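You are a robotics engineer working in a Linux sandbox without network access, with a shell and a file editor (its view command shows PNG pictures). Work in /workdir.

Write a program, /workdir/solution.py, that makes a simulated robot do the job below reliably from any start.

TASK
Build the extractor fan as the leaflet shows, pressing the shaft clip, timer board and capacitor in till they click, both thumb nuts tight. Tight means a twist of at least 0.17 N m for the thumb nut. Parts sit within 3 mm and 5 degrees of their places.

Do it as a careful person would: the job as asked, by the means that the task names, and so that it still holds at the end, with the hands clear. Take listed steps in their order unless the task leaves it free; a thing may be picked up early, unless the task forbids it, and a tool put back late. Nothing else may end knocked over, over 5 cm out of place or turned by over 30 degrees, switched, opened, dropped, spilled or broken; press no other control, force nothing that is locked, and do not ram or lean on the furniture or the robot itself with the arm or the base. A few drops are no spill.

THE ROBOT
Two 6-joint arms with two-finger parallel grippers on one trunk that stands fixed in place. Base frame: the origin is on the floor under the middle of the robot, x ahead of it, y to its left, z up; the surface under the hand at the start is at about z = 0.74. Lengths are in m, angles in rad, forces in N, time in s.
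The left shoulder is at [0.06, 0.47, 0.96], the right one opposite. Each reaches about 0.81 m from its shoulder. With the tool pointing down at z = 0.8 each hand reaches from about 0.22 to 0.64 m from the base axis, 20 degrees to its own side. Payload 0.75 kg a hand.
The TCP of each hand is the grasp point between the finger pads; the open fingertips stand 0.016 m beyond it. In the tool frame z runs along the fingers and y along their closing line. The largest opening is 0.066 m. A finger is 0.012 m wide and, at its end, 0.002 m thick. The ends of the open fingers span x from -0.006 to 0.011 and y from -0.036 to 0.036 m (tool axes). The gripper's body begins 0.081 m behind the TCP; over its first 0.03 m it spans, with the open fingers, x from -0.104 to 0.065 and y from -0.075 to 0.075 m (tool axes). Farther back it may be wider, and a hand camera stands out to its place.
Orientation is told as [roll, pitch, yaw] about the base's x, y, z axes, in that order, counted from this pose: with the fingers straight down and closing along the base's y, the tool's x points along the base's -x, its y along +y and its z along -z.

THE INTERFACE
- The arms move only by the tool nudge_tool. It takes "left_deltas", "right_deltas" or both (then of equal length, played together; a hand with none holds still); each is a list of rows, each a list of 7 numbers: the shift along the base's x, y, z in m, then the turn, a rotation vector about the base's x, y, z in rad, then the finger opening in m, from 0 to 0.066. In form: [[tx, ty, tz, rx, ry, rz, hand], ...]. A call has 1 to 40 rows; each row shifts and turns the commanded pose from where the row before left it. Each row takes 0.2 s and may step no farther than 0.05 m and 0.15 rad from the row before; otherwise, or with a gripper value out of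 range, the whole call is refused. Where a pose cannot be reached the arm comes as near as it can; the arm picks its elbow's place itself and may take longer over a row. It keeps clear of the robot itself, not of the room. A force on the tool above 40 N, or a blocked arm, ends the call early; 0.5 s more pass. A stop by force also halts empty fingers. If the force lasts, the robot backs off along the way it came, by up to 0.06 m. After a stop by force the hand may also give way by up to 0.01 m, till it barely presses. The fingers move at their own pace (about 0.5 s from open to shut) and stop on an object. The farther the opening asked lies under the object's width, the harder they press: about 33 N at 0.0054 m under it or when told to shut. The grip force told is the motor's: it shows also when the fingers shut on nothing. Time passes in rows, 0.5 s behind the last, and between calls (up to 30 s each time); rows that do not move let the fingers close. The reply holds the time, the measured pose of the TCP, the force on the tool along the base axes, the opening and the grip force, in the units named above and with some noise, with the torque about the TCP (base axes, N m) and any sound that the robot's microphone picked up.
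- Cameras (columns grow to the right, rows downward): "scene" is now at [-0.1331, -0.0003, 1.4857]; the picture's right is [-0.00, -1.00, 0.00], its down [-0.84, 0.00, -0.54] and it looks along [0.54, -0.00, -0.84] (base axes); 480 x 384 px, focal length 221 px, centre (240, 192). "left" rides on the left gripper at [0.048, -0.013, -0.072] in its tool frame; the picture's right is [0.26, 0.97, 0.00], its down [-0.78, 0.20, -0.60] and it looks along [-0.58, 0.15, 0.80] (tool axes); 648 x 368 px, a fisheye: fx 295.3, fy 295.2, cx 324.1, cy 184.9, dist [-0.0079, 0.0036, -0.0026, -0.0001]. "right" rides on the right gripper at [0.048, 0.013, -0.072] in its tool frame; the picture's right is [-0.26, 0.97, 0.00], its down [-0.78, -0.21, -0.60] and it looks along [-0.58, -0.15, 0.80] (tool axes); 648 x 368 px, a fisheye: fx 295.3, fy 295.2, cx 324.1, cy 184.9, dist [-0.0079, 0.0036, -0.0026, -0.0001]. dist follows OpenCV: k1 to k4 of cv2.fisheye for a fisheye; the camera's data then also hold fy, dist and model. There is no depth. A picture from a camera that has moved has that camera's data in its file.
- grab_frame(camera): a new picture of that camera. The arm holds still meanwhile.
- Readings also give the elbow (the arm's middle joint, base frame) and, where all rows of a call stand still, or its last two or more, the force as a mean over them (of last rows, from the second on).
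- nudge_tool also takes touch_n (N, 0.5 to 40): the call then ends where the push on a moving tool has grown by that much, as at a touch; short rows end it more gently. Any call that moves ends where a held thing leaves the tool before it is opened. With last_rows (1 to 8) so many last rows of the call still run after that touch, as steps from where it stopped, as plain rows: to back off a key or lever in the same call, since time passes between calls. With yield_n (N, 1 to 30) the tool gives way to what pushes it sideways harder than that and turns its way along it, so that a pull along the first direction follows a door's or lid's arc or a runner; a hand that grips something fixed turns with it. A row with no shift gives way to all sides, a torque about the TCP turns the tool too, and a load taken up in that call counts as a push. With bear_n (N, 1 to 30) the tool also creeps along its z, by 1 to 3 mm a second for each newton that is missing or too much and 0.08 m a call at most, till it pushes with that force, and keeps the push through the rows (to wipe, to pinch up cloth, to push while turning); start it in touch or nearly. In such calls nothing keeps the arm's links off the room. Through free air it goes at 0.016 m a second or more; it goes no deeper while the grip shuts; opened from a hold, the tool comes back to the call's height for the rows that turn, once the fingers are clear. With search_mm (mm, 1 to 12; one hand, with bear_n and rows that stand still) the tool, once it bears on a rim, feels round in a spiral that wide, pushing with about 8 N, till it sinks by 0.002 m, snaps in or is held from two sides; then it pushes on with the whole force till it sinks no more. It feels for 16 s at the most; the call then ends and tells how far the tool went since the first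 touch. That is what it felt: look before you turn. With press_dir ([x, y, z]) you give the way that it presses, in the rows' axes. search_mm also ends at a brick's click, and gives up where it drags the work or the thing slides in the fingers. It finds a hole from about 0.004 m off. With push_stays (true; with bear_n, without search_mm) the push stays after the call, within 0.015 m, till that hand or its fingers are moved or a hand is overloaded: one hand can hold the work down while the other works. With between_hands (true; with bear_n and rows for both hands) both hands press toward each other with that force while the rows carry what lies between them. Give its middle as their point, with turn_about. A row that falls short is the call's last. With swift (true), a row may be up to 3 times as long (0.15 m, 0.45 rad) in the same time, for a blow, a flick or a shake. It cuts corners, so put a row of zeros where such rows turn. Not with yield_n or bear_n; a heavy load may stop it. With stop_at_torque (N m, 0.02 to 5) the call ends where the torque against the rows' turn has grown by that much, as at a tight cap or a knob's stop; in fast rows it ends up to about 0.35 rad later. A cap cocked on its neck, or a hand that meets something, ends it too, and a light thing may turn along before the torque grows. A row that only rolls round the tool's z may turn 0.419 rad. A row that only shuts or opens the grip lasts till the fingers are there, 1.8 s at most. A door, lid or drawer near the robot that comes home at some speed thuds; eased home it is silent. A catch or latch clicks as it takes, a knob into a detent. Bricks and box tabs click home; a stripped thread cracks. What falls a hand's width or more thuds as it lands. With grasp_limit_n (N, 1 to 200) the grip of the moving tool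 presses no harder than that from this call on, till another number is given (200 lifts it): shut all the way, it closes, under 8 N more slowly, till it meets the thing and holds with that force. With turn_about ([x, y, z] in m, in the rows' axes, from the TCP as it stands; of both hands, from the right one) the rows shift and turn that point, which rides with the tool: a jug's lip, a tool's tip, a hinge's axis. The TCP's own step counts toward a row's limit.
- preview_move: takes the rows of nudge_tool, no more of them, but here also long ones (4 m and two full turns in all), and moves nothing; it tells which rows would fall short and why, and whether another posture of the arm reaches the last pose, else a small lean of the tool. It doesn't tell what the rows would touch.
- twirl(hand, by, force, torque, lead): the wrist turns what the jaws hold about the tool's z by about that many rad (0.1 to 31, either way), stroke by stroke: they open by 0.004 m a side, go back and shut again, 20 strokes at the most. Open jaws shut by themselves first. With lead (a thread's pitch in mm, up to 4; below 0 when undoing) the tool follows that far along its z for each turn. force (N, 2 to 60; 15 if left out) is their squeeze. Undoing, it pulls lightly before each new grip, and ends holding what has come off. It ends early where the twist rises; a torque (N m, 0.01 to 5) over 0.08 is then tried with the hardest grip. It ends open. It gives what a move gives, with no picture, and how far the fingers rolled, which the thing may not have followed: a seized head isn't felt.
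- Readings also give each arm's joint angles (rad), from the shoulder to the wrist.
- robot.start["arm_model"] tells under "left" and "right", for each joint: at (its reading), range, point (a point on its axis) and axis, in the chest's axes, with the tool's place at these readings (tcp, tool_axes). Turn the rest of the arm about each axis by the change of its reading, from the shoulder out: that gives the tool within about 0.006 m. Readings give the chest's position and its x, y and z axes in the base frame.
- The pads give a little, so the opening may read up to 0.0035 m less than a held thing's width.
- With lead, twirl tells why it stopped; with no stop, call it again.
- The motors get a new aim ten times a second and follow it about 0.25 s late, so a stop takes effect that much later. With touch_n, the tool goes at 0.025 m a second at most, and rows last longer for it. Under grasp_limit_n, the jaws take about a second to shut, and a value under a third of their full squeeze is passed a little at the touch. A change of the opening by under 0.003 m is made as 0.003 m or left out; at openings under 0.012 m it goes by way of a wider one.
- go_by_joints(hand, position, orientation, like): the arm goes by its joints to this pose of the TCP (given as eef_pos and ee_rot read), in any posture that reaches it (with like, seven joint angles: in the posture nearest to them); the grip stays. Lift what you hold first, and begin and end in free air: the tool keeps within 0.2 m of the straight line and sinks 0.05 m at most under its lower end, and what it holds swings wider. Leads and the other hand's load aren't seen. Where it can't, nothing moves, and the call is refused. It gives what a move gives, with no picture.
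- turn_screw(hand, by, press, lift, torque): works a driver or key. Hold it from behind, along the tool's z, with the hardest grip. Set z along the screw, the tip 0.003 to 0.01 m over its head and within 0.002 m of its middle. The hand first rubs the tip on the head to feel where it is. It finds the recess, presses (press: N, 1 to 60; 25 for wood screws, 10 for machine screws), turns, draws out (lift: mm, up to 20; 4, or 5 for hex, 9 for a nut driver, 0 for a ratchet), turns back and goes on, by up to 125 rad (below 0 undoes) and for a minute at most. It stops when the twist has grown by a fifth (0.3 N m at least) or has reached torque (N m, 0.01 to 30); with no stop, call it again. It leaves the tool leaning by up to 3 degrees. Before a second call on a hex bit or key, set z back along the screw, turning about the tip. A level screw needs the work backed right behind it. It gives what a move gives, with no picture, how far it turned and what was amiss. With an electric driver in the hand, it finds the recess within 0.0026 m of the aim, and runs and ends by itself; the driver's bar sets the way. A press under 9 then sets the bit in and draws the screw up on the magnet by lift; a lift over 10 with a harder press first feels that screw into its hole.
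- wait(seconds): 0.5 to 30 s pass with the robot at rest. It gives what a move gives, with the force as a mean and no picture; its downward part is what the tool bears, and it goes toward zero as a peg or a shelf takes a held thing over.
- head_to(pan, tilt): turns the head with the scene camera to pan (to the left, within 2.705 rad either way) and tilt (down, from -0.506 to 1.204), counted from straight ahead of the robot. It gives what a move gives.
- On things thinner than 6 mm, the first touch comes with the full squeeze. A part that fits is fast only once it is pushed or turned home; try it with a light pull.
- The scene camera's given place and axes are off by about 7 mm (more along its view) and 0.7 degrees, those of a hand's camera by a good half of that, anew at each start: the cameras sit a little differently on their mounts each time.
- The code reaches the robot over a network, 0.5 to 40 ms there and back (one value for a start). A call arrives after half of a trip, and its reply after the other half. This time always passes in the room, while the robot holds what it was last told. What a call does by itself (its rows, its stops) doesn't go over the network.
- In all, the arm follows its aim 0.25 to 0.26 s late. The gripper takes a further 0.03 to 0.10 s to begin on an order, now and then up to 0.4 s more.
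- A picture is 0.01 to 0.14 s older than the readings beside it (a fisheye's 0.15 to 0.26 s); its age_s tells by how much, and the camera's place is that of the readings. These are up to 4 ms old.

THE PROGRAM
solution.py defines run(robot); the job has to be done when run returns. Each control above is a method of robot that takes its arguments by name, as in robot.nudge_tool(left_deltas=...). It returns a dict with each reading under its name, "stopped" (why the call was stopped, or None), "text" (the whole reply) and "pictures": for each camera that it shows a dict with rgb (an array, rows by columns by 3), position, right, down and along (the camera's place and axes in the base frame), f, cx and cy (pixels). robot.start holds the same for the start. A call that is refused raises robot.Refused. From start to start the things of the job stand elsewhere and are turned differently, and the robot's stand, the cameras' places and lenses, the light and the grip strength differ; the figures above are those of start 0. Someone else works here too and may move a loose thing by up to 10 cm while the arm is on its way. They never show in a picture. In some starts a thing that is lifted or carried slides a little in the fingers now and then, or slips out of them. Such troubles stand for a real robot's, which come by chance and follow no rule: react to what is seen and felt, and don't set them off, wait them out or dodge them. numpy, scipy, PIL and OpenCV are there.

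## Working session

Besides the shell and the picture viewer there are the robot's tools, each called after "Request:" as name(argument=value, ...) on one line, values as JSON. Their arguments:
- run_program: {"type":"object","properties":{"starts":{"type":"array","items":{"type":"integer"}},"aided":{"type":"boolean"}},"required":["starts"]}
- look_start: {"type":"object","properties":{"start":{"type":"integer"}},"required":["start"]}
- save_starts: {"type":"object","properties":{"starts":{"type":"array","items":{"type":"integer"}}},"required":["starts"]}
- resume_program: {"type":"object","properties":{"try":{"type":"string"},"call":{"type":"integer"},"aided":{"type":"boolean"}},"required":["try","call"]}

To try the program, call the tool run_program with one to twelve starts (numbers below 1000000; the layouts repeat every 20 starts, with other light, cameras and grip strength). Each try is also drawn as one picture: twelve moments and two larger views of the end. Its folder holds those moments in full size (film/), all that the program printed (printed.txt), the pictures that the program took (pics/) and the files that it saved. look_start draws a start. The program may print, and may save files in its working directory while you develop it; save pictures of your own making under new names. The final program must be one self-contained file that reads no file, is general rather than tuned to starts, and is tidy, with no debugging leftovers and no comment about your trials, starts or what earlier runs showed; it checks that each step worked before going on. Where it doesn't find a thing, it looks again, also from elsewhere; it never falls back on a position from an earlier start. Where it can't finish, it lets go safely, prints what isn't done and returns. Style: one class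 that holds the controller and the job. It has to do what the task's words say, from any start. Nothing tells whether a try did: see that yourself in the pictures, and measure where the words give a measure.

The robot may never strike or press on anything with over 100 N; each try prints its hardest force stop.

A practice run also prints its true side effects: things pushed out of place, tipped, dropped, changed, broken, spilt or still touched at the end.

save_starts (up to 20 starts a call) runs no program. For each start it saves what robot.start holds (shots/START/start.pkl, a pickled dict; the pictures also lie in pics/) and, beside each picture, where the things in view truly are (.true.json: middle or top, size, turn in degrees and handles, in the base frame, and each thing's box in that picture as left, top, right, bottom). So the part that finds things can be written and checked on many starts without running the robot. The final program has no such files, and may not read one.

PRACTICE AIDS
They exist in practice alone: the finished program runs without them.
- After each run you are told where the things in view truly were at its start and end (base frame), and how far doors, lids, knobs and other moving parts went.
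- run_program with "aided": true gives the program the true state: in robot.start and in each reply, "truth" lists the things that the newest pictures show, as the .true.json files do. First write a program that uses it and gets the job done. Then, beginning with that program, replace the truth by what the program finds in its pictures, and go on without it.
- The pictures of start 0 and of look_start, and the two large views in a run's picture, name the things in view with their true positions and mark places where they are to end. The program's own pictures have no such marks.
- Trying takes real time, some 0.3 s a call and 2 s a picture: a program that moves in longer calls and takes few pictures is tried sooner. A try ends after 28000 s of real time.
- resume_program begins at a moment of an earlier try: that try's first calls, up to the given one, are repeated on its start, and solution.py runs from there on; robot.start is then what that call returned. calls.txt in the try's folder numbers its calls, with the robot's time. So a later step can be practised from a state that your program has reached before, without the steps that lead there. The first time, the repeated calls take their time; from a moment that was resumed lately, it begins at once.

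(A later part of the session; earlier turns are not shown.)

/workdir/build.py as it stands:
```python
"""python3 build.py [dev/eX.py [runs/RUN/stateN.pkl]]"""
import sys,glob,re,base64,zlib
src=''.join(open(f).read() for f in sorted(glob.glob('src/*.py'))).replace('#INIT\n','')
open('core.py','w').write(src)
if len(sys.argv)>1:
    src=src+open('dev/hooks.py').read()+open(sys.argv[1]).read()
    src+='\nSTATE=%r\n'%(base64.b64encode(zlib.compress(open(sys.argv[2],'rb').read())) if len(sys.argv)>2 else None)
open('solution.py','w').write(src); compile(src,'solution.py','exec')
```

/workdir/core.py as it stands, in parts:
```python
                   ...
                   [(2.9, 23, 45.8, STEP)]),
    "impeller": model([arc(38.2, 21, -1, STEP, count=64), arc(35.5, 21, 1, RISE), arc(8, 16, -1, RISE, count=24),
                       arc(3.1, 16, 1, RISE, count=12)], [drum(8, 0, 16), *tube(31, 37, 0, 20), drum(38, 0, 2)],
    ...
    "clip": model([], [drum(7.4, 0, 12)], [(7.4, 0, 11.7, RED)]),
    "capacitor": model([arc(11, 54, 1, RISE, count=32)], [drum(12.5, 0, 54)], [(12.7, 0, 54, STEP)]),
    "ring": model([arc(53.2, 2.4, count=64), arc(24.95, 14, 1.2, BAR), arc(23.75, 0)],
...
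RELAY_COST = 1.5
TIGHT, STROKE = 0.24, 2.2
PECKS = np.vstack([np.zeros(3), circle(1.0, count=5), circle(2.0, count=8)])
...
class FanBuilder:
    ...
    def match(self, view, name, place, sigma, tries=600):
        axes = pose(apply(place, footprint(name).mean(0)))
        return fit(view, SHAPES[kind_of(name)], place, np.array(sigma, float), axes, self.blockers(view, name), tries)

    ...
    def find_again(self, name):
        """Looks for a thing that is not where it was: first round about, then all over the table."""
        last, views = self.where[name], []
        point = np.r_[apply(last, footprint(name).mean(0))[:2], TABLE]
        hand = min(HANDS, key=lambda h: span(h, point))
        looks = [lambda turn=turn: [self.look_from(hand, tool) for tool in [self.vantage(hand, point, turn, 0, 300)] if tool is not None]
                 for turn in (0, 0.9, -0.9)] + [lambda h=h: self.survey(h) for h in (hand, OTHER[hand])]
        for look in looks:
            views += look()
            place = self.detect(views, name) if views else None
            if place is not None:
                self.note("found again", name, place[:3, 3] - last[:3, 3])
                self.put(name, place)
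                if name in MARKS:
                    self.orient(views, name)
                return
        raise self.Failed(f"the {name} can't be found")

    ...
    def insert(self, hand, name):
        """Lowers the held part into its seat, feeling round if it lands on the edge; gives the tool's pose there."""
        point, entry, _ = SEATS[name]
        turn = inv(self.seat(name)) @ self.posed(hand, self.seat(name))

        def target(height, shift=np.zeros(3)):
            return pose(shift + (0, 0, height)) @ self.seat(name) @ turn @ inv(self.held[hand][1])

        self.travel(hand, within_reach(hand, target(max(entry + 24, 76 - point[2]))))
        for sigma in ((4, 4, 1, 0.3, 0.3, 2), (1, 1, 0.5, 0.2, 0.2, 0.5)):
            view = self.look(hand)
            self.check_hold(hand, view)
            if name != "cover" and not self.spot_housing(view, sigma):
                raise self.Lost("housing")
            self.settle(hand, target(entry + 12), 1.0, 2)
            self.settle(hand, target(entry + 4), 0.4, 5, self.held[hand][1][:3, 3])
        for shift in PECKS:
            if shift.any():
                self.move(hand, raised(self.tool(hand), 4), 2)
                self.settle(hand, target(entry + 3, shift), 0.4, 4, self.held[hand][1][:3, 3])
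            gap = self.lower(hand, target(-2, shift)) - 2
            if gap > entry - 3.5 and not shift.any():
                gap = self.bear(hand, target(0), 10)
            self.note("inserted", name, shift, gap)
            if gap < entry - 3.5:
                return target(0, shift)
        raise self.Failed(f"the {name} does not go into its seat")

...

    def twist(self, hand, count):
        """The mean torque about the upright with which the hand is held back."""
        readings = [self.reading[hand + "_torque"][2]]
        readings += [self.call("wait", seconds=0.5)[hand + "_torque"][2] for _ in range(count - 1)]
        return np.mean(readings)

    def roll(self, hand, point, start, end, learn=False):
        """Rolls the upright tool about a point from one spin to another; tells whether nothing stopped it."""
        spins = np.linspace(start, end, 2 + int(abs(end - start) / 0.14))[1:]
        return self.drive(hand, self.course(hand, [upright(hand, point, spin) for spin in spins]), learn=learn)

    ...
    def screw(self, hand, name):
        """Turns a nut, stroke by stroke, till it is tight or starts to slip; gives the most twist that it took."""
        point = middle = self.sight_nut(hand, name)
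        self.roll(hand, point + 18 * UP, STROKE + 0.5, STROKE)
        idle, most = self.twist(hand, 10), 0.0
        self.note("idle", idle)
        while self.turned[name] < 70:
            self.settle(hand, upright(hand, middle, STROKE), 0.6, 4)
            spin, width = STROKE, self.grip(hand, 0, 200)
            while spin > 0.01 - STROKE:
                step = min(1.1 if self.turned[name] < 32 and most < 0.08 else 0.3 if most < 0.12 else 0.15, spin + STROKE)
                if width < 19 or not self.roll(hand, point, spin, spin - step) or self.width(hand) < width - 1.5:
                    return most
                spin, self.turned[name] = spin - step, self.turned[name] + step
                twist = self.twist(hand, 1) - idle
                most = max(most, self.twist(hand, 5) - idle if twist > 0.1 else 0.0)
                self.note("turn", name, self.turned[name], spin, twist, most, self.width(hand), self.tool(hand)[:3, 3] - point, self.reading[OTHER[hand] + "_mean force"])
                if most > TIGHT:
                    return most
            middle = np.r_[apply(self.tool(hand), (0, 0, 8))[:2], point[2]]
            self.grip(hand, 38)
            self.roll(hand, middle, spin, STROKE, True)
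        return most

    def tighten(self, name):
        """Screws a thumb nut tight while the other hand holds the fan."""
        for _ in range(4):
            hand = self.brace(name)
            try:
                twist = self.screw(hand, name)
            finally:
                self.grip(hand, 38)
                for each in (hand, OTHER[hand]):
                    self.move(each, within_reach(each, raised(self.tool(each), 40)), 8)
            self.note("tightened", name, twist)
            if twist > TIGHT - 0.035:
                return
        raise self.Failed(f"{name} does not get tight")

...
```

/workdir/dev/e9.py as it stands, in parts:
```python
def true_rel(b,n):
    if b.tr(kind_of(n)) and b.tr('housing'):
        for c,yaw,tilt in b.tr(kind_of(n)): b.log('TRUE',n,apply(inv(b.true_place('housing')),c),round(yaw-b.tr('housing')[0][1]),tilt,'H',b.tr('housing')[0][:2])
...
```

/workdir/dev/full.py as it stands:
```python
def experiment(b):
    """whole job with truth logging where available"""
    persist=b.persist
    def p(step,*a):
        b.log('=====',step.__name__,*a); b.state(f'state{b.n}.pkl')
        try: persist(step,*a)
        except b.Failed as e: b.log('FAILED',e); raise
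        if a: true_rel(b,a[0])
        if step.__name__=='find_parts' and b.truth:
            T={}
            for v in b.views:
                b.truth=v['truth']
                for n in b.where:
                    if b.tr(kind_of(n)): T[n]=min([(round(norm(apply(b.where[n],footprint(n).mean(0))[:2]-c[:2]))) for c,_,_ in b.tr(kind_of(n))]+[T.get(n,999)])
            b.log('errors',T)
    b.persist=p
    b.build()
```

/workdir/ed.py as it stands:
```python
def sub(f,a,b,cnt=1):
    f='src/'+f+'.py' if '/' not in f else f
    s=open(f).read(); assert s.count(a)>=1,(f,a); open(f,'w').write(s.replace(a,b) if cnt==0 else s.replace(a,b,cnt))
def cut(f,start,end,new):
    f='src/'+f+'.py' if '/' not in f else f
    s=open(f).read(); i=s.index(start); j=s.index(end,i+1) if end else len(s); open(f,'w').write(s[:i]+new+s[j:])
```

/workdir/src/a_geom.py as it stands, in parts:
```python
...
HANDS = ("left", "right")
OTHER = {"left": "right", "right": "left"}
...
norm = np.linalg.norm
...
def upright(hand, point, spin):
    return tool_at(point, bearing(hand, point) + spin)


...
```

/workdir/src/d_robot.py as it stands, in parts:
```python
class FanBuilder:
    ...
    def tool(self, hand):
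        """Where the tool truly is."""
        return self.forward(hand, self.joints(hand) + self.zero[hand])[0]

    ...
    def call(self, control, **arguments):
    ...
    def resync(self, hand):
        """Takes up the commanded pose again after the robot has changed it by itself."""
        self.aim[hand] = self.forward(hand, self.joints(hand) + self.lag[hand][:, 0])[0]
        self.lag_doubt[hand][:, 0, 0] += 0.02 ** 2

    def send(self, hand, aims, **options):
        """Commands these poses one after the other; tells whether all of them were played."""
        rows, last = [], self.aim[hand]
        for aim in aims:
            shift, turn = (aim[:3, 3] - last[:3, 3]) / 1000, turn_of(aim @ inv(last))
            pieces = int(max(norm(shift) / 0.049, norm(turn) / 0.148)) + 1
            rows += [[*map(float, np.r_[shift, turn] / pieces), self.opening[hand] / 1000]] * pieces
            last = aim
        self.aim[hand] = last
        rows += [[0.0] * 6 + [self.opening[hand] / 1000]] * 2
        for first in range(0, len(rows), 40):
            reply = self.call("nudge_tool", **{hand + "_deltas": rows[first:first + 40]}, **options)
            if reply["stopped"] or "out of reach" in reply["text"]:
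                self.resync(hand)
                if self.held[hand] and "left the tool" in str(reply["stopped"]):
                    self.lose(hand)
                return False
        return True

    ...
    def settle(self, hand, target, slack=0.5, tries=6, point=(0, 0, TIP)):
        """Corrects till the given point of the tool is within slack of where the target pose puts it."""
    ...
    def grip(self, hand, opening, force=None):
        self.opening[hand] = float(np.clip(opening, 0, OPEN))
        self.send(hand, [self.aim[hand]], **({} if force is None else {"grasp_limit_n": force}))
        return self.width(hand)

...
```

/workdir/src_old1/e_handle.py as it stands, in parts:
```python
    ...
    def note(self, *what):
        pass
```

```bash
cd /workdir && grep -vE "\] (lower|bear)" runs/021_start0/out.txt | awk '!/turn nut/ || $6>35.5 || $6<4.5' | grep -v "TRUE nut 1 \[-7.* 84" | cut -c1-150
```

```text
[724 1252s] spot cover [ 0.32 -0.21 -0.48] [ 0.34 -0.03 -0.02] found 278 match 0.83
[724 1252s] brace left 0.13 0.39
[736 1271s] spot cover [-1.31  6.4   3.06] [-0.6   0.24 -0.1 ] found 269 match 0.85
[747 1286s] idle 0.01
[753 1294s] turn nut 1 1.1 1.1 0.03 0.0 21.9 [ 2.59 -1.94  0.74] [-1.09, 1.41, 9.73]
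[754 1297s] turn nut 1 2.2 0.0 0.02 0.0 21.9 [ 0.26 -1.38  0.87] [-0.89, 1.03, 10.02]
[755 1300s] turn nut 1 3.3 -1.1 0.08 0.0 21.9 [-2.99 -1.13  1.7 ] [-0.37, 0.94, 11.88]
[756 1302s] turn nut 1 4.4 -2.2 0.02 0.0 21.9 [-2.3  -0.1   2.09] [-0.51, 0.89, 10.9]
[758 1303s] TRUE nut 1 [74.17 59.8  83.  ] -84 0 H (array([300.,  28., 782.]), -91.0)
[769 1328s] TRUE nut 1 [75.17 59.82 83.  ] 22 0 H (array([300.,  29., 782.]), -91.0)
[781 1353s] TRUE nut 1 [75.17 59.82 82.  ] 130 0 H (array([300.,  29., 782.]), -91.0)
[793 1378s] TRUE nut 1 [75.  59.5 82. ] 237 0 H (array([301.,  29., 782.]), -90.0)
[805 1403s] TRUE nut 1 [75.15 60.82 81.  ] -15 0 H (array([300.,  29., 782.]), -91.0)
[814 1425s] TRUE nut 1 [75.17 59.82 80.  ] 93 0 H (array([300.,  29., 782.]), -91.0)
[826 1450s] TRUE nut 1 [75.17 59.82 80.  ] 201 0 H (array([301.,  29., 782.]), -91.0)
[841 1478s] TRUE nut 1 [75.19 58.82 79.  ] -51 0 H (array([301.,  29., 782.]), -91.0)
[849 1495s] turn nut 1 35.8 1.6 0.04 0.0 21.7 [ 0.21 -1.64  0.66] [0.0, 1.74, 10.51]
[850 1496s] turn nut 1 36.1 1.3 -0.0 0.0 21.7 [ 0.31 -1.53  0.55] [-0.26, 1.23, 9.95]
[851 1498s] turn nut 1 36.4 1.0 0.02 0.0 21.7 [ 0.29 -1.54  0.53] [0.09, 0.82, 10.42]
[852 1500s] turn nut 1 36.7 0.7 0.05 0.0 21.7 [ 0.08 -1.66  0.5 ] [0.12, 0.92, 10.09]
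[853 1501s] turn nut 1 37.0 0.4 0.03 0.0 21.7 [-0.01 -1.54  0.43] [0.45, 0.76, 9.58]
[854 1503s] turn nut 1 37.3 0.1 0.05 0.0 21.7 [-0.47 -1.72  0.21] [-0.08, 0.23, 9.55]
[859 1508s] turn nut 1 37.6 -0.2 0.16 0.08 21.7 [-0.76 -1.82  0.22] [0.08, 0.38, 9.73]
[864 1514s] turn nut 1 37.9 -0.5 0.35 0.2 21.9 [-2.15 -2.57  0.91] [0.23, 0.92, 11.25]
[869 1520s] turn nut 1 38.05 -0.65 0.42 0.21 22.1 [-2.9  -3.01  1.84] [0.09, 1.4, 12.51]
[874 1525s] turn nut 1 38.2 -0.8 0.3 0.21 22.5 [-2.88 -2.23  2.24] [0.19, 1.22, 12.6]
[879 1530s] turn nut 1 38.35 -0.95 0.13 0.21 22.2 [-2.06 -0.19  2.05] [0.25, 0.8, 10.95]
[884 1536s] turn nut 1 38.5 -1.1 0.18 0.21 21.5 [-3.79  0.33  2.05] [0.37, 0.54, 10.0]
[889 1541s] turn nut 1 38.65 -1.25 0.13 0.21 20.8 [-5.66  1.12  2.27] [0.7, -0.63, 8.62]
[890 1543s]   !! nudge_tool stopped in row 4 (right hand): the held thing left the tool; the commanded pose is now the measured one ['stopped in row 4
[892 1544s] TRUE nut 1 [74.86 60.2  79.  ] 148 0 H (array([306.,  29., 782.]), -89.0)
[894 1548s] tightened nut 1 0.21
[897 1558s] spot cover [ 7.27 -0.78 -0.13] [ 0.12 -0.03  1.61] found 260 match 0.81
[897 1558s] brace right 0.04 0.4
[908 1576s] spot cover [-0.15 -3.69 -2.42] [ 0.09 -0.03 -0.03] found 246 match 0.81
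[919 1592s] idle 0.02
[925 1600s] turn nut 2 1.1 1.1 0.04 0.0 22.6 [ 1.53 -0.98  0.44] [0.53, 0.01, 10.51]
[926 1603s] turn nut 2 2.2 0.0 0.05 0.0 22.6 [ 0.83 -1.83  0.08] [-0.14, 1.66, 10.89]
[927 1606s] turn nut 2 3.3 -1.1 0.07 0.0 22.5 [-0.86 -1.39 -0.04] [0.94, -0.02, 11.05]
[928 1608s] turn nut 2 4.4 -2.2 0.09 0.0 22.5 [-1.25 -0.23  0.08] [0.32, -0.46, 11.76]
[930 1609s] TRUE nut 1 [-75.26 -60.2   83.  ] 36 0 H (array([306.,  29., 782.]), -89.0)
[930 1609s] TRUE nut 1 [74.86 60.2  79.  ] 148 0 H (array([306.,  29., 782.]), -89.0)
[942 1634s] TRUE nut 1 [-75.  -60.5  83. ] 151 0 H (array([306.,  30., 782.]), -90.0)
[942 1634s] TRUE nut 1 [75.  60.5 79. ] 149 0 H (array([306.,  30., 782.]), -90.0)
[954 1659s] TRUE nut 1 [-75.26 -60.2   82.  ] 259 0 H (array([306.,  30., 782.]), -89.0)
[954 1659s] TRUE nut 1 [75.84 59.18 79.  ] 148 0 H (array([306.,  30., 782.]), -89.0)
[966 1684s] TRUE nut 1 [-75.25 -59.2   82.  ] 6 0 H (array([307.,  29., 782.]), -89.0)
[966 1684s] TRUE nut 1 [75.84 59.18 79.  ] 148 0 H (array([307.,  29., 782.]), -89.0)
[977 1708s] TRUE nut 1 [-75.25 -59.2   81.  ] 114 0 H (array([306.,  29., 782.]), -89.0)
[977 1708s] TRUE nut 1 [74.86 60.2  79.  ] 148 0 H (array([306.,  29., 782.]), -89.0)
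[989 1733s] TRUE nut 1 [-75.  -60.5  80. ] 224 0 H (array([307.,  29., 782.]), -90.0)
[989 1733s] TRUE nut 1 [74.  60.5 79. ] 149 0 H (array([307.,  29., 782.]), -90.0)
[1001 1758s] TRUE nut 1 [-75.  -60.5  80. ] -28 0 H (array([307.,  29., 782.]), -90.0)
[1001 1758s] TRUE nut 1 [74.  60.5 79. ] 149 0 H (array([307.,  29., 782.]), -90.0)
[1019 1790s] TRUE nut 1 [-74.  -60.5  79. ] 78 0 H (array([306.,  30., 782.]), -90.0)
[1019 1790s] TRUE nut 1 [75.  60.5 79. ] 149 0 H (array([306.,  30., 782.]), -90.0)
[1027 1806s] turn nut 2 35.8 1.6 0.01 0.0 21.7 [ 2.27  0.57 -0.43] [-0.17, 0.79, 9.55]
[1028 1808s] turn nut 2 36.1 1.3 0.06 0.0 21.7 [ 2.36  0.3  -0.45] [0.14, 0.09, 8.71]
[1029 1809s] turn nut 2 36.4 1.0 0.07 0.0 21.7 [ 2.12 -0.07 -0.38] [0.26, -0.19, 8.59]
[1030 1811s] turn nut 2 36.7 0.7 0.05 0.0 21.7 [ 2.03 -0.36 -0.48] [0.59, -0.38, 9.03]
[1031 1812s] turn nut 2 37.0 0.4 0.04 0.0 21.9 [ 1.85 -0.44 -0.58] [0.33, -0.24, 8.99]
[1032 1814s] turn nut 2 37.3 0.1 0.02 0.0 21.9 [ 1.58 -0.41 -0.67] [0.0, 0.53, 9.26]
[1033 1816s] turn nut 2 37.6 -0.2 0.04 0.0 21.9 [ 1.42 -0.41 -0.75] [-0.01, 0.27, 9.22]
[1038 1821s] turn nut 2 37.9 -0.5 0.2 0.11 22.1 [ 1.17 -0.33 -0.91] [-0.52, -0.01, 9.6]
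[1043 1827s] turn nut 2 38.2 -0.8 0.39 0.22 22.1 [ 1.23  0.05 -1.17] [0.3, -0.65, 10.04]
[1048 1832s] turn nut 2 38.35 -0.95 0.36 0.22 22.6 [ 2.02  0.85 -1.18] [0.38, -0.99, 10.66]
[1049 1834s] turn nut 2 38.5 -1.1 0.0 0.22 22.6 [ 3.14  2.45 -1.17] [-0.43, -0.06, 10.26]
[1054 1839s] turn nut 2 38.65 -1.25 0.17 0.22 21.9 [ 4.56  2.65 -1.26] [0.2, -1.44, 11.01]
[1059 1845s] turn nut 2 38.8 -1.4 0.22 0.22 21.7 [ 5.89  3.14 -1.34] [0.48, -1.08, 11.48]
[1060 1846s] turn nut 2 38.95 -1.55 0.07 0.22 20.4 [ 6.14  1.74 -1.21] [-0.26, -1.82, 11.57]
[1063 1849s] TRUE nut 1 [-74.54 -59.94  79.  ] 268 0 H (array([304.,  28., 782.]), -88.0)
[1063 1849s] TRUE nut 1 [74.74 59.92 79.  ] 149 0 H (array([304.,  28., 782.]), -88.0)
[1065 1853s] tightened nut 2 0.22
[1065 1853s] cpu 4.14
```

```bash
cd /workdir && python3 - <<'E'
from ed import *
cut('f_job','    def twist(','    def roll(','')
cut('f_job','        idle, most = self.twist','            middle = np.r_','''        idle = np.mean([self.call("wait", seconds=0.5)[hand + "_torque"][2] for _ in range(8)])
        twists = [0.0]
        while self.turned[name] < 70:
            self.settle(hand, upright(hand, middle, STROKE), 0.6, 4)
            spin, width = STROKE, self.grip(hand, 0, 200)
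            while spin > 0.01 - STROKE:
                step = min(0.15 if twists[-1] > 0.13 else 0.3 if self.turned[name] > 32 else 1.1, spin + STROKE)
                if width < 19 or not self.roll(hand, point, spin, spin - step) or self.width(hand) < width - 1.5:
                    self.turned[name] = max(self.turned[name], 33)
                    return max(twists)
                spin, self.turned[name] = spin - step, self.turned[name] + step
                twists.append(self.reading[hand + "_torque"][2] - idle)
                self.note("turn", name, self.turned[name], spin, twists[-1], self.width(hand), self.tool(hand)[:3, 3] - point, self.reading[OTHER[hand] + "_mean force"])
                if twists[-1] > TIGHT:
                    return twists[-1]
''')
sub('f_job','''spin, STROKE, True)
        return most''','''spin, STROKE, True)
        return max(twists)''')
sub('f_job','TIGHT - 0.035','TIGHT - 0.04')
sub('cc_parts','TIGHT, STROKE = 0.24, 2.2','TIGHT, STROKE = 0.27, 2.2')
sub('d_robot','''                self.resync(hand)
                if self.held''','''                for each in HANDS:
                    self.resync(each)
                if self.held''')
sub('dev/full.py','''        if a: true_rel(b,a[0])''','''        if a: true_rel(b,a[0])
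        if a and a[0]=='filter':
            for n in ('mount','flap','motor','impeller','clip','board','capacitor','ring'): true_rel(b,n)''')
E
cat > sm.py <<'E'
"python3 sm.py RUNPREFIX... : summary of runs"
import sys,glob,re,numpy as np
EXP={'mount':(-22,0,12.6),'flap':(-48.9,64.1,35),'motor':(-22,0,27),'impeller':(-22,0,36),'clip':(-22,0,47.6),'board':(65.5,-34,35),'capacitor':(60,26,31),'ring':(-22,0,57.3),'filter':(-22,0,60),'cover':(0,0,66.3)}
def nums(s): return [float(x) for x in re.findall(r'-?(?:\d+\.?\d*(?:e-?\d+)?|inf)',s)]
def one(d):
    L=open(d+'/out.txt').read().split('\n'); out=[]; step=''; T={}; info={}; hy={'left':[],'right':[]}; hand='left'; tw={}
    for l in L:
        m=re.match(r'\[(\d+) (\d+)s\] +(.*)',l)
        if not m:
            if l.strip(): out.append('   '+l[:170])
            continue
        n,t,s=m.groups(); w=s.split()
        if w[0]=='=====': step=' '.join(w[2:]) or w[1]
        elif w[0]=='TRUE' and w[1] in EXP:
            x=nums(s); e=np.array(x[:3])-EXP[w[1]]; T[w[1]]=(np.linalg.norm(e),x[4],x[3])
        elif w[0]=='errors' and max(nums(re.sub(r'nut \d','',s)))>10: out.append(s)
        elif w[0]=='stand': out.append(f'[{n}] '+s[:s.rindex('[')])
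        elif w[0]=='route':
            hand='left' if ' left ' in s else 'right'
            if w[-1]=='False': info.setdefault(step,[]).append('relay')
        elif w[0]=='hold' and 'hold' not in prev and 'grip' in prev: hy[hand].append(nums(s[s.index('['):])[1])
        elif w[0] in('LOST','FAILED','no') or s.startswith('found again'): out.append(f'[{n}] {step}: {s[:110]}')
        elif w[0]=='!!' and not s.endswith("None ['heard: snap']"): out.append(f'[{n}] {step}: {s[:130]}')
        elif w[0]=='inserted' and np.any(nums(s[s.index('['):])[:2]): info.setdefault(step,[]).append('peck')
        elif w[0] in('pressed','tamped'): info.setdefault(step,[]).append(w[0][0]+'%.0f'%nums(re.sub(r'nut \d','',s))[0]+('*' if 'snap' in s else ''))
        elif w[0]=='misfit':
            v=nums(re.sub(r'nut \d','',s))[0]
            if v>0.9: info.setdefault(step,[]).append('M%.1f'%v)
        elif w[0]=='tightened': info.setdefault(step,[]).append('T'+w[-1]+'@%.0f'%tw.get(step,0))
        elif w[0]=='turn': tw[step]=float(w[3])
        elif w[0]=='cpu': out.append(f'{n} calls {t}s cpu {w[1]}')
        if w[0] in('grip','hold','route'): prev=w[0]
    print('##',d.split('/')[-1]); print(*out,sep='\n')
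    print(' '.join(f"{k[:4] if k[:3]!='nut' else k}:{','.join(v)}" for k,v in info.items()))
    print('true',' '.join(f"{k[:4]} {v[0]:.1f}/{v[1]:.0f}"+(f'/yaw{v[2]:.0f}' if k in('flap','board') and abs((v[2]+180)%360-180)>2 else '') for k,v in T.items() if v[0]>1.7 or v[1]>1 or k in('flap','board') and abs((v[2]+180)%360-180)>2),'| holdy',*[f'{np.median(v):.1f}' for v in hy.values() if v])
for a in sys.argv[1:]:
    for d in sorted(glob.glob(f'runs/{a}*')): one(d)
E
python3 sm.py 019; python3 build.py dev/full.py
```

```text
## 019_start0
[62] stand [295.  30.] -90.0 ['motor'] 16.47 
[103] place_housing: !! nudge_tool stopped in row 5 (left hand): the held thing left the tool; the commanded pose is now the measured one ['stopped in 
[103] place_housing: LOST housing
[105] place_housing: found again housing [5.89 8.87 0.02]
[105] stand [295.  30.] -90.0 [] 12.97 
[150] place_housing: LOST housing
[169] place_housing: found again housing [-348.46  -94.89   -1.91]
[169] stand [295.01  29.81] -90.06 [] 8.79 
[851] nut 1: !! nudge_tool stopped in row 6 (right hand): the held thing left the tool; the commanded pose is now the measured one ['stopped in
[865] nut 1: FAILED nut 1 is not on its stud
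868 calls 1565s cpu 242.23
moun:p-1,t-9 flap:p3,M1.4 moto:p-1 impe:p0 clip:p1* boar:p5*,M1.3 capa:relay,p-1* ring:p-0 filt:p-0 cove:p-1 nut 1:p1 nut 2:p-2
true moun 1.5/4 | holdy 0.5 -1.1
```

Request:
run_program(starts=[1,2,3,4], aided=true)

```text
start 1: the program ran to its end; ended at 776 s after 499 calls; force stops 0; side effects: wf board is still touched; picture: runs/022_start1/film.png
truly, at the start (base frame, m): fan housing middle [0.401, 0.12, 0.782], turned -175.0 degrees; draught flap middle [0.393, -0.19, 0.781], turned -95.0 degrees; rubber motor mount middle [0.498, 0.346, 0.748], turned -124.0 degrees; fan motor middle [0.4, 0.259, 0.763], turned -134.0 degrees; blue impeller middle [0.552, 0.454, 0.75], turned 95.0 degrees; grey inlet ring middle [0.642, 0.314, 0.747], turned -145.0 degrees; round lint filter middle [0.374, -0.336, 0.747], turned 148.0 degrees; grille cover middle [0.719, -0.295, 0.76], turned 7.0 degrees; timer board middle [0.435, -0.194, 0.779], turned 175.0 degrees; capacitor middle [0.443, -0.021, 0.752], turned 121.0 degrees; thumb nut middle [0.618, -0.062, 0.747], turned -153.0 degrees; small slotted holder middle [0.416, -0.193, 0.756], turned -95.0 degrees
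truly, at the end (base frame, m): fan housing middle [0.298, 0.016, 0.782], turned -178.0 degrees; draught flap middle [0.349, -0.035, 0.775], turned -178.0 degrees; blue impeller middle [0.319, 0.029, 0.776], turned 37.0 degrees; grey inlet ring middle [0.642, 0.314, 0.747], turned -145.0 degrees; round lint filter middle [0.374, -0.336, 0.747], turned 148.0 degrees; grille cover middle [0.719, -0.295, 0.76], turned 7.0 degrees; red shaft clip middle [0.319, 0.029, 0.788], turned -106.0 degrees; timer board middle [0.179, -0.145, 0.83], turned -178.0 degrees; capacitor middle [0.443, -0.021, 0.752], turned 121.0 degrees; thumb nut middle [0.58, -0.006, 0.747], turned 18.0 degrees; thumb nut middle [0.618, -0.062, 0.747], turned -153.0 degrees; small slotted holder middle [0.415, -0.193, 0.756], turned -96.0 degrees
Stopped, as the board does not go into its seat. Not done: fitting the board, fitting the capacitor, fitting the ring, fitting the filter, fitting the cover, fitting the nut 1, fitting the nut 2, tightening the nut 1, tightening the nut 2.
The right hand could not withdraw: there is no room to put the board down

start 2: the program ran to its end; ended at 1810 s after 1092 calls; force stops 0; side effects: none; picture: runs/022_start2/film.png
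truly, at the start (base frame, m): fan housing middle [0.569, 0.069, 0.782], turned 173.0 degrees; draught flap middle [0.328, -0.082, 0.781], turned -80.0 degrees; rubber motor mount middle [0.421, 0.555, 0.748], turned -167.0 degrees; fan motor middle [0.346, 0.06, 0.763], turned -62.0 degrees; blue impeller middle [0.474, 0.274, 0.75], turned -14.0 degrees; grey inlet ring middle [0.623, 0.284, 0.747], turned -105.0 degrees; round lint filter middle [0.467, -0.237, 0.747], turned 7.0 degrees; grille cover middle [0.608, -0.149, 0.76], turned 92.0 degrees; red shaft clip middle [0.341, 0.226, 0.746], turned 76.0 degrees; timer board middle [0.369, -0.075, 0.779], turned -170.0 degrees; capacitor middle [0.469, -0.134, 0.752], turned 127.0 degrees; thumb nut middle [0.455, 0.368, 0.747], turned -41.0 degrees; thumb nut middle [0.361, 0.391, 0.747], turned 2.0 degrees; small slotted holder middle [0.351, -0.078, 0.756], turned -80.0 degrees
truly, at the end (base frame, m): fan housing middle [0.295, 0.091, 0.782], turned -93.0 degrees; draught flap middle [0.35, 0.137, 0.775], turned -93.0 degrees; grey inlet ring middle [0.286, 0.114, 0.797], turned -153.0 degrees; round lint filter middle [0.285, 0.114, 0.8], turned -48.0 degrees; grille cover middle [0.284, 0.092, 0.806], turned 87.0 degrees; timer board middle [0.261, 0.032, 0.767], turned -93.0 degrees; capacitor middle [0.307, 0.03, 0.771], turned -33.0 degrees; thumb nut middle [0.34, 0.014, 0.819], turned -109.0 degrees; thumb nut middle [0.228, 0.17, 0.819], turned -56.0 degrees
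The fan is built.

start 3: the program ran to its end; ended at 873 s after 536 calls; force stops 0; side effects: wf board is still touched; picture: runs/022_start3/film.png
truly, at the start (base frame, m): fan housing middle [0.544, 0.019, 0.782], turned 1.0 degrees; draught flap middle [0.443, -0.133, 0.781], turned -110.0 degrees; rubber motor mount middle [0.649, 0.166, 0.748], turned 73.0 degrees; fan motor middle [0.428, 0.225, 0.763], turned -176.0 degrees; blue impeller middle [0.475, 0.511, 0.75], turned 50.0 degrees; grey inlet ring middle [0.708, 0.339, 0.747], turned -125.0 degrees; round lint filter middle [0.271, -0.177, 0.747], turned -128.0 degrees; grille cover middle [0.558, -0.356, 0.76], turned -76.0 degrees; red shaft clip middle [0.312, 0.255, 0.746], turned -174.0 degrees; timer board middle [0.483, -0.147, 0.779], turned 160.0 degrees; capacitor middle [0.312, -0.318, 0.752], turned -105.0 degrees; thumb nut middle [0.49, 0.174, 0.747], turned 31.0 degrees; thumb nut middle [0.546, 0.326, 0.747], turned -94.0 degrees; small slotted holder middle [0.465, -0.14, 0.756], turned -110.0 degrees
truly, at the end (base frame, m): fan housing middle [0.31, -0.022, 0.782], turned 0.0 degrees; draught flap middle [0.261, 0.03, 0.775], turned 0.0 degrees; blue impeller middle [0.288, -0.033, 0.776], turned -34.0 degrees; grey inlet ring middle [0.708, 0.339, 0.747], turned -125.0 degrees; round lint filter middle [0.271, -0.177, 0.747], turned -128.0 degrees; grille cover middle [0.558, -0.356, 0.76], turned -76.0 degrees; red shaft clip middle [0.288, -0.033, 0.788], turned -173.0 degrees; timer board middle [0.376, -0.068, 0.783], turned -1.0 degrees; capacitor middle [0.312, -0.318, 0.752], turned -105.0 degrees; thumb nut middle [0.49, 0.174, 0.747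], turned 31.0 degrees; small slotted holder middle [0.463, -0.14, 0.756], turned -109.0 degrees
Stopped, as the board does not go into its seat. Not done: fitting the board, fitting the capacitor, fitting the ring, fitting the filter, fitting the cover, fitting the nut 1, fitting the nut 2, tightening the nut 1, tightening the nut 2.
The right hand could not withdraw: there is no room to put the board down

start 4: the program ran to its end; ended at 1708 s after 986 calls; force stops 0; side effects: none; picture: runs/022_start4/film.png
truly, at the start (base frame, m): fan housing middle [0.468, 0.135, 0.782], turned -99.0 degrees; draught flap middle [0.444, -0.092, 0.781], turned -80.0 degrees; rubber motor mount middle [0.561, 0.4, 0.748], turned -88.0 degrees; fan motor middle [0.444, 0.346, 0.763], turned -174.0 degrees; blue impeller middle [0.36, 0.479, 0.75], turned -27.0 degrees; grey inlet ring middle [0.67, 0.18, 0.747], turned -167.0 degrees; round lint filter middle [0.367, -0.24, 0.747], turned -122.0 degrees; grille cover middle [0.636, -0.203, 0.76], turned 81.0 degrees; timer board middle [0.485, -0.085, 0.779], turned -170.0 degrees; capacitor middle [0.621, -0.04, 0.752], turned 25.0 degrees; thumb nut middle [0.484, 0.0, 0.747], turned -145.0 degrees; thumb nut middle [0.47, 0.433, 0.747], turned 31.0 degrees; yellow brush barrel middle [0.378, -1.042, 0.769], turned -90.0 degrees
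truly, at the end (base frame, m): fan housing middle [0.311, 0.016, 0.782], turned 164.0 degrees; grey inlet ring middle [0.335, 0.021, 0.797], turned 133.0 degrees; round lint filter middle [0.335, 0.021, 0.8], turned -75.0 degrees; grille cover middle [0.314, 0.027, 0.806], turned 164.0 degrees; timer board middle [0.26, 0.077, 0.775], turned 164.0 degrees; capacitor middle [0.249, 0.018, 0.771], turned 14.0 degrees; thumb nut middle [0.402, 0.064, 0.819], turned -127.0 degrees; thumb nut middle [0.225, -0.011, 0.819], turned -66.0 degrees
The fan is built.
```

```bash
cd /workdir; python3 sm.py 022 023 024 025
```

```text
## 022_start1
[62] stand [295.  30.] 180.0 [] 20.28 
[237] motor: LOST motor
[239] motor: found again motor [ 9.59 71.67  0.11]
[391] board: !! nudge_tool None ['right hand out of reach, approached as far as the arm can: row 4 (row 4: joint 2 at its end (1 is at the shou
[396] board: !! nudge_tool None ["right hand out of reach, approached as far as the arm can: row 5 (row 5: the arm would meet the robot's body;
[397] board: !! nudge_tool None ["right hand out of reach, approached as far as the arm can: row 1 (row 1: the arm would meet the robot's body;
[398] board: !! nudge_tool None ["right hand out of reach, approached as far as the arm can: row 1 (row 1: the arm would meet the robot's body;
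[399] board: !! nudge_tool None ["right hand out of reach, approached as far as the arm can: row 1 (row 1: the arm would meet the robot's body;
[400] board: !! nudge_tool None ["right hand out of reach, approached as far as the arm can: row 1 (row 1: the arm would meet the robot's body;
[401] board: !! nudge_tool None ["right hand out of reach, approached as far as the arm can: row 1 (row 1: the arm would meet the robot's body;
[402] board: !! nudge_tool None ["right hand out of reach, approached as far as the arm can: row 1 (row 1: the arm would meet the robot's body;
[403] board: !! nudge_tool None ["right hand out of reach, approached as far as the arm can: row 1 (row 1: the arm would meet the robot's body;
[404] board: !! nudge_tool None ["right hand out of reach, approached as far as the arm can: row 1 (row 1: the arm would meet the robot's body;
[405] board: !! nudge_tool None ["right hand out of reach, approached as far as the arm can: row 1 (row 1: the arm would meet the robot's body;
[406] board: !! nudge_tool None ["right hand out of reach, approached as far as the arm can: row 1 (row 1: the arm would meet the robot's body;
[408] board: !! nudge_tool None ["right hand out of reach, approached as far as the arm can: row 1 (row 1: the arm would meet the robot's body;
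[409] board: !! nudge_tool None ["right hand out of reach, approached as far as the arm can: row 1 (row 1: the arm would meet the robot's body;
[410] board: !! nudge_tool None ["right hand out of reach, approached as far as the arm can: row 1 (row 1: the arm would meet the robot's body;
[411] board: !! nudge_tool None ["right hand out of reach, approached as far as the arm can: row 1 (row 1: the arm would meet the robot's body;
[412] board: !! nudge_tool None ["right hand out of reach, approached as far as the arm can: row 1 (row 1: the arm would meet the robot's body;
[413] board: !! nudge_tool None ["right hand out of reach, approached as far as the arm can: row 1 (row 1: the arm would meet the robot's body;
[415] board: !! nudge_tool None ["right hand out of reach, approached as far as the arm can: row 1 (row 1: the arm would meet the robot's body;
[416] board: !! nudge_tool None ["right hand out of reach, approached as far as the arm can: row 1 (row 1: the arm would meet the robot's body;
[417] board: !! nudge_tool None ["right hand out of reach, approached as far as the arm can: row 1 (row 1: the arm would meet the robot's body;
[418] board: !! nudge_tool None ["right hand out of reach, approached as far as the arm can: row 1 (row 1: the arm would meet the robot's body;
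[419] board: !! nudge_tool None ["right hand out of reach, approached as far as the arm can: row 1 (row 1: the arm would meet the robot's body;
[420] board: !! nudge_tool None ["right hand out of reach, approached as far as the arm can: row 1 (row 1: the arm would meet the robot's body;
[422] board: !! nudge_tool None ["right hand out of reach, approached as far as the arm can: row 1 (row 1: the arm would meet the robot's body;
[423] board: !! nudge_tool None ["right hand out of reach, approached as far as the arm can: row 1 (row 1: the arm would meet the robot's body;
[424] board: !! nudge_tool None ["right hand out of reach, approached as far as the arm can: row 1 (row 1: the arm would meet the robot's body;
[425] board: !! nudge_tool None ["right hand out of reach, approached as far as the arm can: row 1 (row 1: the arm would meet the robot's body;
[426] board: !! nudge_tool None ["right hand out of reach, approached as far as the arm can: row 1 (row 1: the arm would meet the robot's body;
[427] board: !! nudge_tool None ["right hand out of reach, approached as far as the arm can: row 1 (row 1: the arm would meet the robot's body;
[429] board: !! nudge_tool None ["right hand out of reach, approached as far as the arm can: row 1 (row 1: the arm would meet the robot's body;
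[430] board: !! nudge_tool None ["right hand out of reach, approached as far as the arm can: row 1 (row 1: the arm would meet the robot's body;
[431] board: !! nudge_tool None ["right hand out of reach, approached as far as the arm can: row 1 (row 1: the arm would meet the robot's body;
[432] board: !! nudge_tool None ["right hand out of reach, approached as far as the arm can: row 1 (row 1: the arm would meet the robot's body;
[433] board: !! nudge_tool None ["right hand out of reach, approached as far as the arm can: row 1 (row 1: the arm would meet the robot's body;
[434] board: !! nudge_tool None ["right hand out of reach, approached as far as the arm can: row 1 (row 1: the arm would meet the robot's body;
[436] board: !! nudge_tool None ["right hand out of reach, approached as far as the arm can: row 1 (row 1: the arm would meet the robot's body;
[437] board: !! nudge_tool None ["right hand out of reach, approached as far as the arm can: row 1 (row 1: the arm would meet the robot's body;
[438] board: !! nudge_tool None ["right hand out of reach, approached as far as the arm can: row 1 (row 1: the arm would meet the robot's body;
[439] board: !! nudge_tool None ["right hand out of reach, approached as far as the arm can: row 1 (row 1: the arm would meet the robot's body;
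[440] board: !! nudge_tool None ["right hand out of reach, approached as far as the arm can: row 1 (row 1: the arm would meet the robot's body;
[441] board: !! nudge_tool None ["right hand out of reach, approached as far as the arm can: row 1 (row 1: the arm would meet the robot's body;
[442] board: !! nudge_tool None ["right hand out of reach, approached as far as the arm can: row 1 (row 1: the arm would meet the robot's body;
[444] board: !! nudge_tool None ["right hand out of reach, approached as far as the arm can: row 1 (row 1: the arm would meet the robot's body;
[445] board: !! nudge_tool None ["right hand out of reach, approached as far as the arm can: row 1 (row 1: the arm would meet the robot's body;
[446] board: !! nudge_tool None ["right hand out of reach, approached as far as the arm can: row 1 (row 1: the arm would meet the robot's body;
[447] board: !! nudge_tool None ["right hand out of reach, approached as far as the arm can: row 1 (row 1: the arm would meet the robot's body;
[448] board: !! nudge_tool None ["right hand out of reach, approached as far as the arm can: row 1 (row 1: the arm would meet the robot's body;
[449] board: !! nudge_tool None ["right hand out of reach, approached as far as the arm can: row 1 (row 1: the arm would meet the robot's body;
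[451] board: !! nudge_tool None ["right hand out of reach, approached as far as the arm can: row 1 (row 1: the arm would meet the robot's body;
[452] board: !! nudge_tool None ["right hand out of reach, approached as far as the arm can: row 1 (row 1: the arm would meet the robot's body;
[453] board: !! nudge_tool None ["right hand out of reach, approached as far as the arm can: row 1 (row 1: the arm would meet the robot's body;
[454] board: !! nudge_tool None ["right hand out of reach, approached as far as the arm can: row 1 (row 1: the arm would meet the robot's body;
[455] board: !! nudge_tool None ["right hand out of reach, approached as far as the arm can: row 1 (row 1: the arm would meet the robot's body;
[456] board: !! nudge_tool None ["right hand out of reach, approached as far as the arm can: row 1 (row 1: the arm would meet the robot's body;
[457] board: !! nudge_tool None ["right hand out of reach, approached as far as the arm can: row 1 (row 1: the arm would meet the robot's body;
[459] board: !! nudge_tool None ["right hand out of reach, approached as far as the arm can: row 1 (row 1: the arm would meet the robot's body;
[460] board: !! nudge_tool None ["right hand out of reach, approached as far as the arm can: row 1 (row 1: the arm would meet the robot's body;
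[461] board: !! nudge_tool None ["right hand out of reach, approached as far as the arm can: row 1 (row 1: the arm would meet the robot's body;
[462] board: !! nudge_tool None ["right hand out of reach, approached as far as the arm can: row 1 (row 1: the arm would meet the robot's body;
[463] board: !! nudge_tool None ["right hand out of reach, approached as far as the arm can: row 1 (row 1: the arm would meet the robot's body;
[464] board: !! nudge_tool None ["right hand out of reach, approached as far as the arm can: row 1 (row 1: the arm would meet the robot's body;
[466] board: !! nudge_tool None ["right hand out of reach, approached as far as the arm can: row 1 (row 1: the arm would meet the robot's body;
[467] board: !! nudge_tool None ["right hand out of reach, approached as far as the arm can: row 1 (row 1: the arm would meet the robot's body;
[468] board: !! nudge_tool None ["right hand out of reach, approached as far as the arm can: row 1 (row 1: the arm would meet the robot's body;
[469] board: !! nudge_tool None ["right hand out of reach, approached as far as the arm can: row 1 (row 1: the arm would meet the robot's body;
[470] board: !! nudge_tool None ["right hand out of reach, approached as far as the arm can: row 1 (row 1: the arm would meet the robot's body;
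[471] board: !! nudge_tool None ["right hand out of reach, approached as far as the arm can: row 1 (row 1: the arm would meet the robot's body;
[473] board: !! nudge_tool None ["right hand out of reach, approached as far as the arm can: row 1 (row 1: the arm would meet the robot's body;
[474] board: !! nudge_tool None ["right hand out of reach, approached as far as the arm can: row 1 (row 1: the arm would meet the robot's body;
[475] board: !! nudge_tool None ["right hand out of reach, approached as far as the arm can: row 1 (row 1: the arm would meet the robot's body;
[476] board: !! nudge_tool None ["right hand out of reach, approached as far as the arm can: row 1 (row 1: the arm would meet the robot's body;
[477] board: !! nudge_tool None ["right hand out of reach, approached as far as the arm can: row 1 (row 1: the arm would meet the robot's body;
[478] board: !! nudge_tool None ["right hand out of reach, approached as far as the arm can: row 1 (row 1: the arm would meet the robot's body;
[480] board: !! nudge_tool None ["right hand out of reach, approached as far as the arm can: row 1 (row 1: the arm would meet the robot's body;
[481] board: !! nudge_tool None ["right hand out of reach, approached as far as the arm can: row 1 (row 1: the arm would meet the robot's body;
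[482] board: !! nudge_tool None ["right hand out of reach, approached as far as the arm can: row 1 (row 1: the arm would meet the robot's body;
[483] board: !! nudge_tool None ["right hand out of reach, approached as far as the arm can: row 1 (row 1: the arm would meet the robot's body;
[484] board: !! nudge_tool None ["right hand out of reach, approached as far as the arm can: row 1 (row 1: the arm would meet the robot's body;
[485] board: !! nudge_tool None ["right hand out of reach, approached as far as the arm can: row 1 (row 1: the arm would meet the robot's body;
[487] board: !! nudge_tool None ["right hand out of reach, approached as far as the arm can: row 1 (row 1: the arm would meet the robot's body;
[488] board: !! nudge_tool None ["right hand out of reach, approached as far as the arm can: row 1 (row 1: the arm would meet the robot's body;
[489] board: !! nudge_tool None ["right hand out of reach, approached as far as the arm can: row 1 (row 1: the arm would meet the robot's body;
[490] board: !! nudge_tool None ["right hand out of reach, approached as far as the arm can: row 1 (row 1: the arm would meet the robot's body;
[491] board: !! nudge_tool None ["right hand out of reach, approached as far as the arm can: row 1 (row 1: the arm would meet the robot's body;
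[492] board: !! nudge_tool None ["right hand out of reach, approached as far as the arm can: row 1 (row 1: the arm would meet the robot's body;
[494] board: !! nudge_tool None ["right hand out of reach, approached as far as the arm can: row 1 (row 1: the arm would meet the robot's body;
[495] board: !! nudge_tool None ["right hand out of reach, approached as far as the arm can: row 1 (row 1: the arm would meet the robot's body;
[496] board: !! nudge_tool None ["right hand out of reach, approached as far as the arm can: row 1 (row 1: the arm would meet the robot's body;
[497] board: !! nudge_tool None ["right hand out of reach, approached as far as the arm can: row 1 (row 1: the arm would meet the robot's body;
[498] board: !! nudge_tool None ["right hand out of reach, approached as far as the arm can: row 1 (row 1: the arm would meet the robot's body;
[499] board: !! nudge_tool None ["right hand out of reach, approached as far as the arm can: row 1 (row 1: the arm would meet the robot's body;
[499] board: FAILED the board does not go into its seat
499 calls 776s cpu 116.82
moun:p-1,t0 flap:p1 moto:p-3 impe:p0 clip:p0* boar:peck,peck,peck,peck,peck,peck,peck,peck,peck,peck,peck,peck,peck
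true  | holdy 0.1 0.2
## 022_start2
[60] stand [295.  90.] -90.0 ['motor'] 14.17 
1092 calls 1810s cpu 119.77
moun:p2,t-7,M3.1 flap:p1 moto:peck,peck,p-2 impe:p0 clip:p1* boar:p-2,t-29,M5.5 capa:relay,p-0* ring:p-0 filt:relay,p-0 cove:p1 nut 1:p1,T0.08@13,T0.28@58 nut 2:p-2,T0.3@38
true moun 2.7/4 boar 18.1/71 | holdy 0.0 -0.1
## 022_start3
[60] stand [315. -30.] 0.0 [] 15.99 
[536] board: FAILED the board does not go into its seat
536 calls 873s cpu 102.89
moun:relay,p4,t-5 flap:p-2 moto:p-4 impe:p0 clip:p-0* boar:peck,peck,peck,peck,peck,peck,peck,peck,peck,peck,peck,peck,peck
true moun 1.6/4 impe 1.8/0 | holdy 0.5 -0.1
## 022_start4
[62] stand [315.  30.] 165.0 [] 16.62 
[238] motor: LOST motor
[240] motor: found again motor [-45.74  39.23  -0.1 ]
986 calls 1708s cpu 121.13
moun:p0,t-6 flap:p-1 moto:p-4 impe:p-0 clip:p-1* boar:p-1*,M0.9 capa:relay,p0* ring:p-0 filt:p-0 cove:p0 nut 1:p0,T0.23@39,T0.39@40 nut 2:p1,T0.28@38
true  | holdy 0.4 -0.1
```

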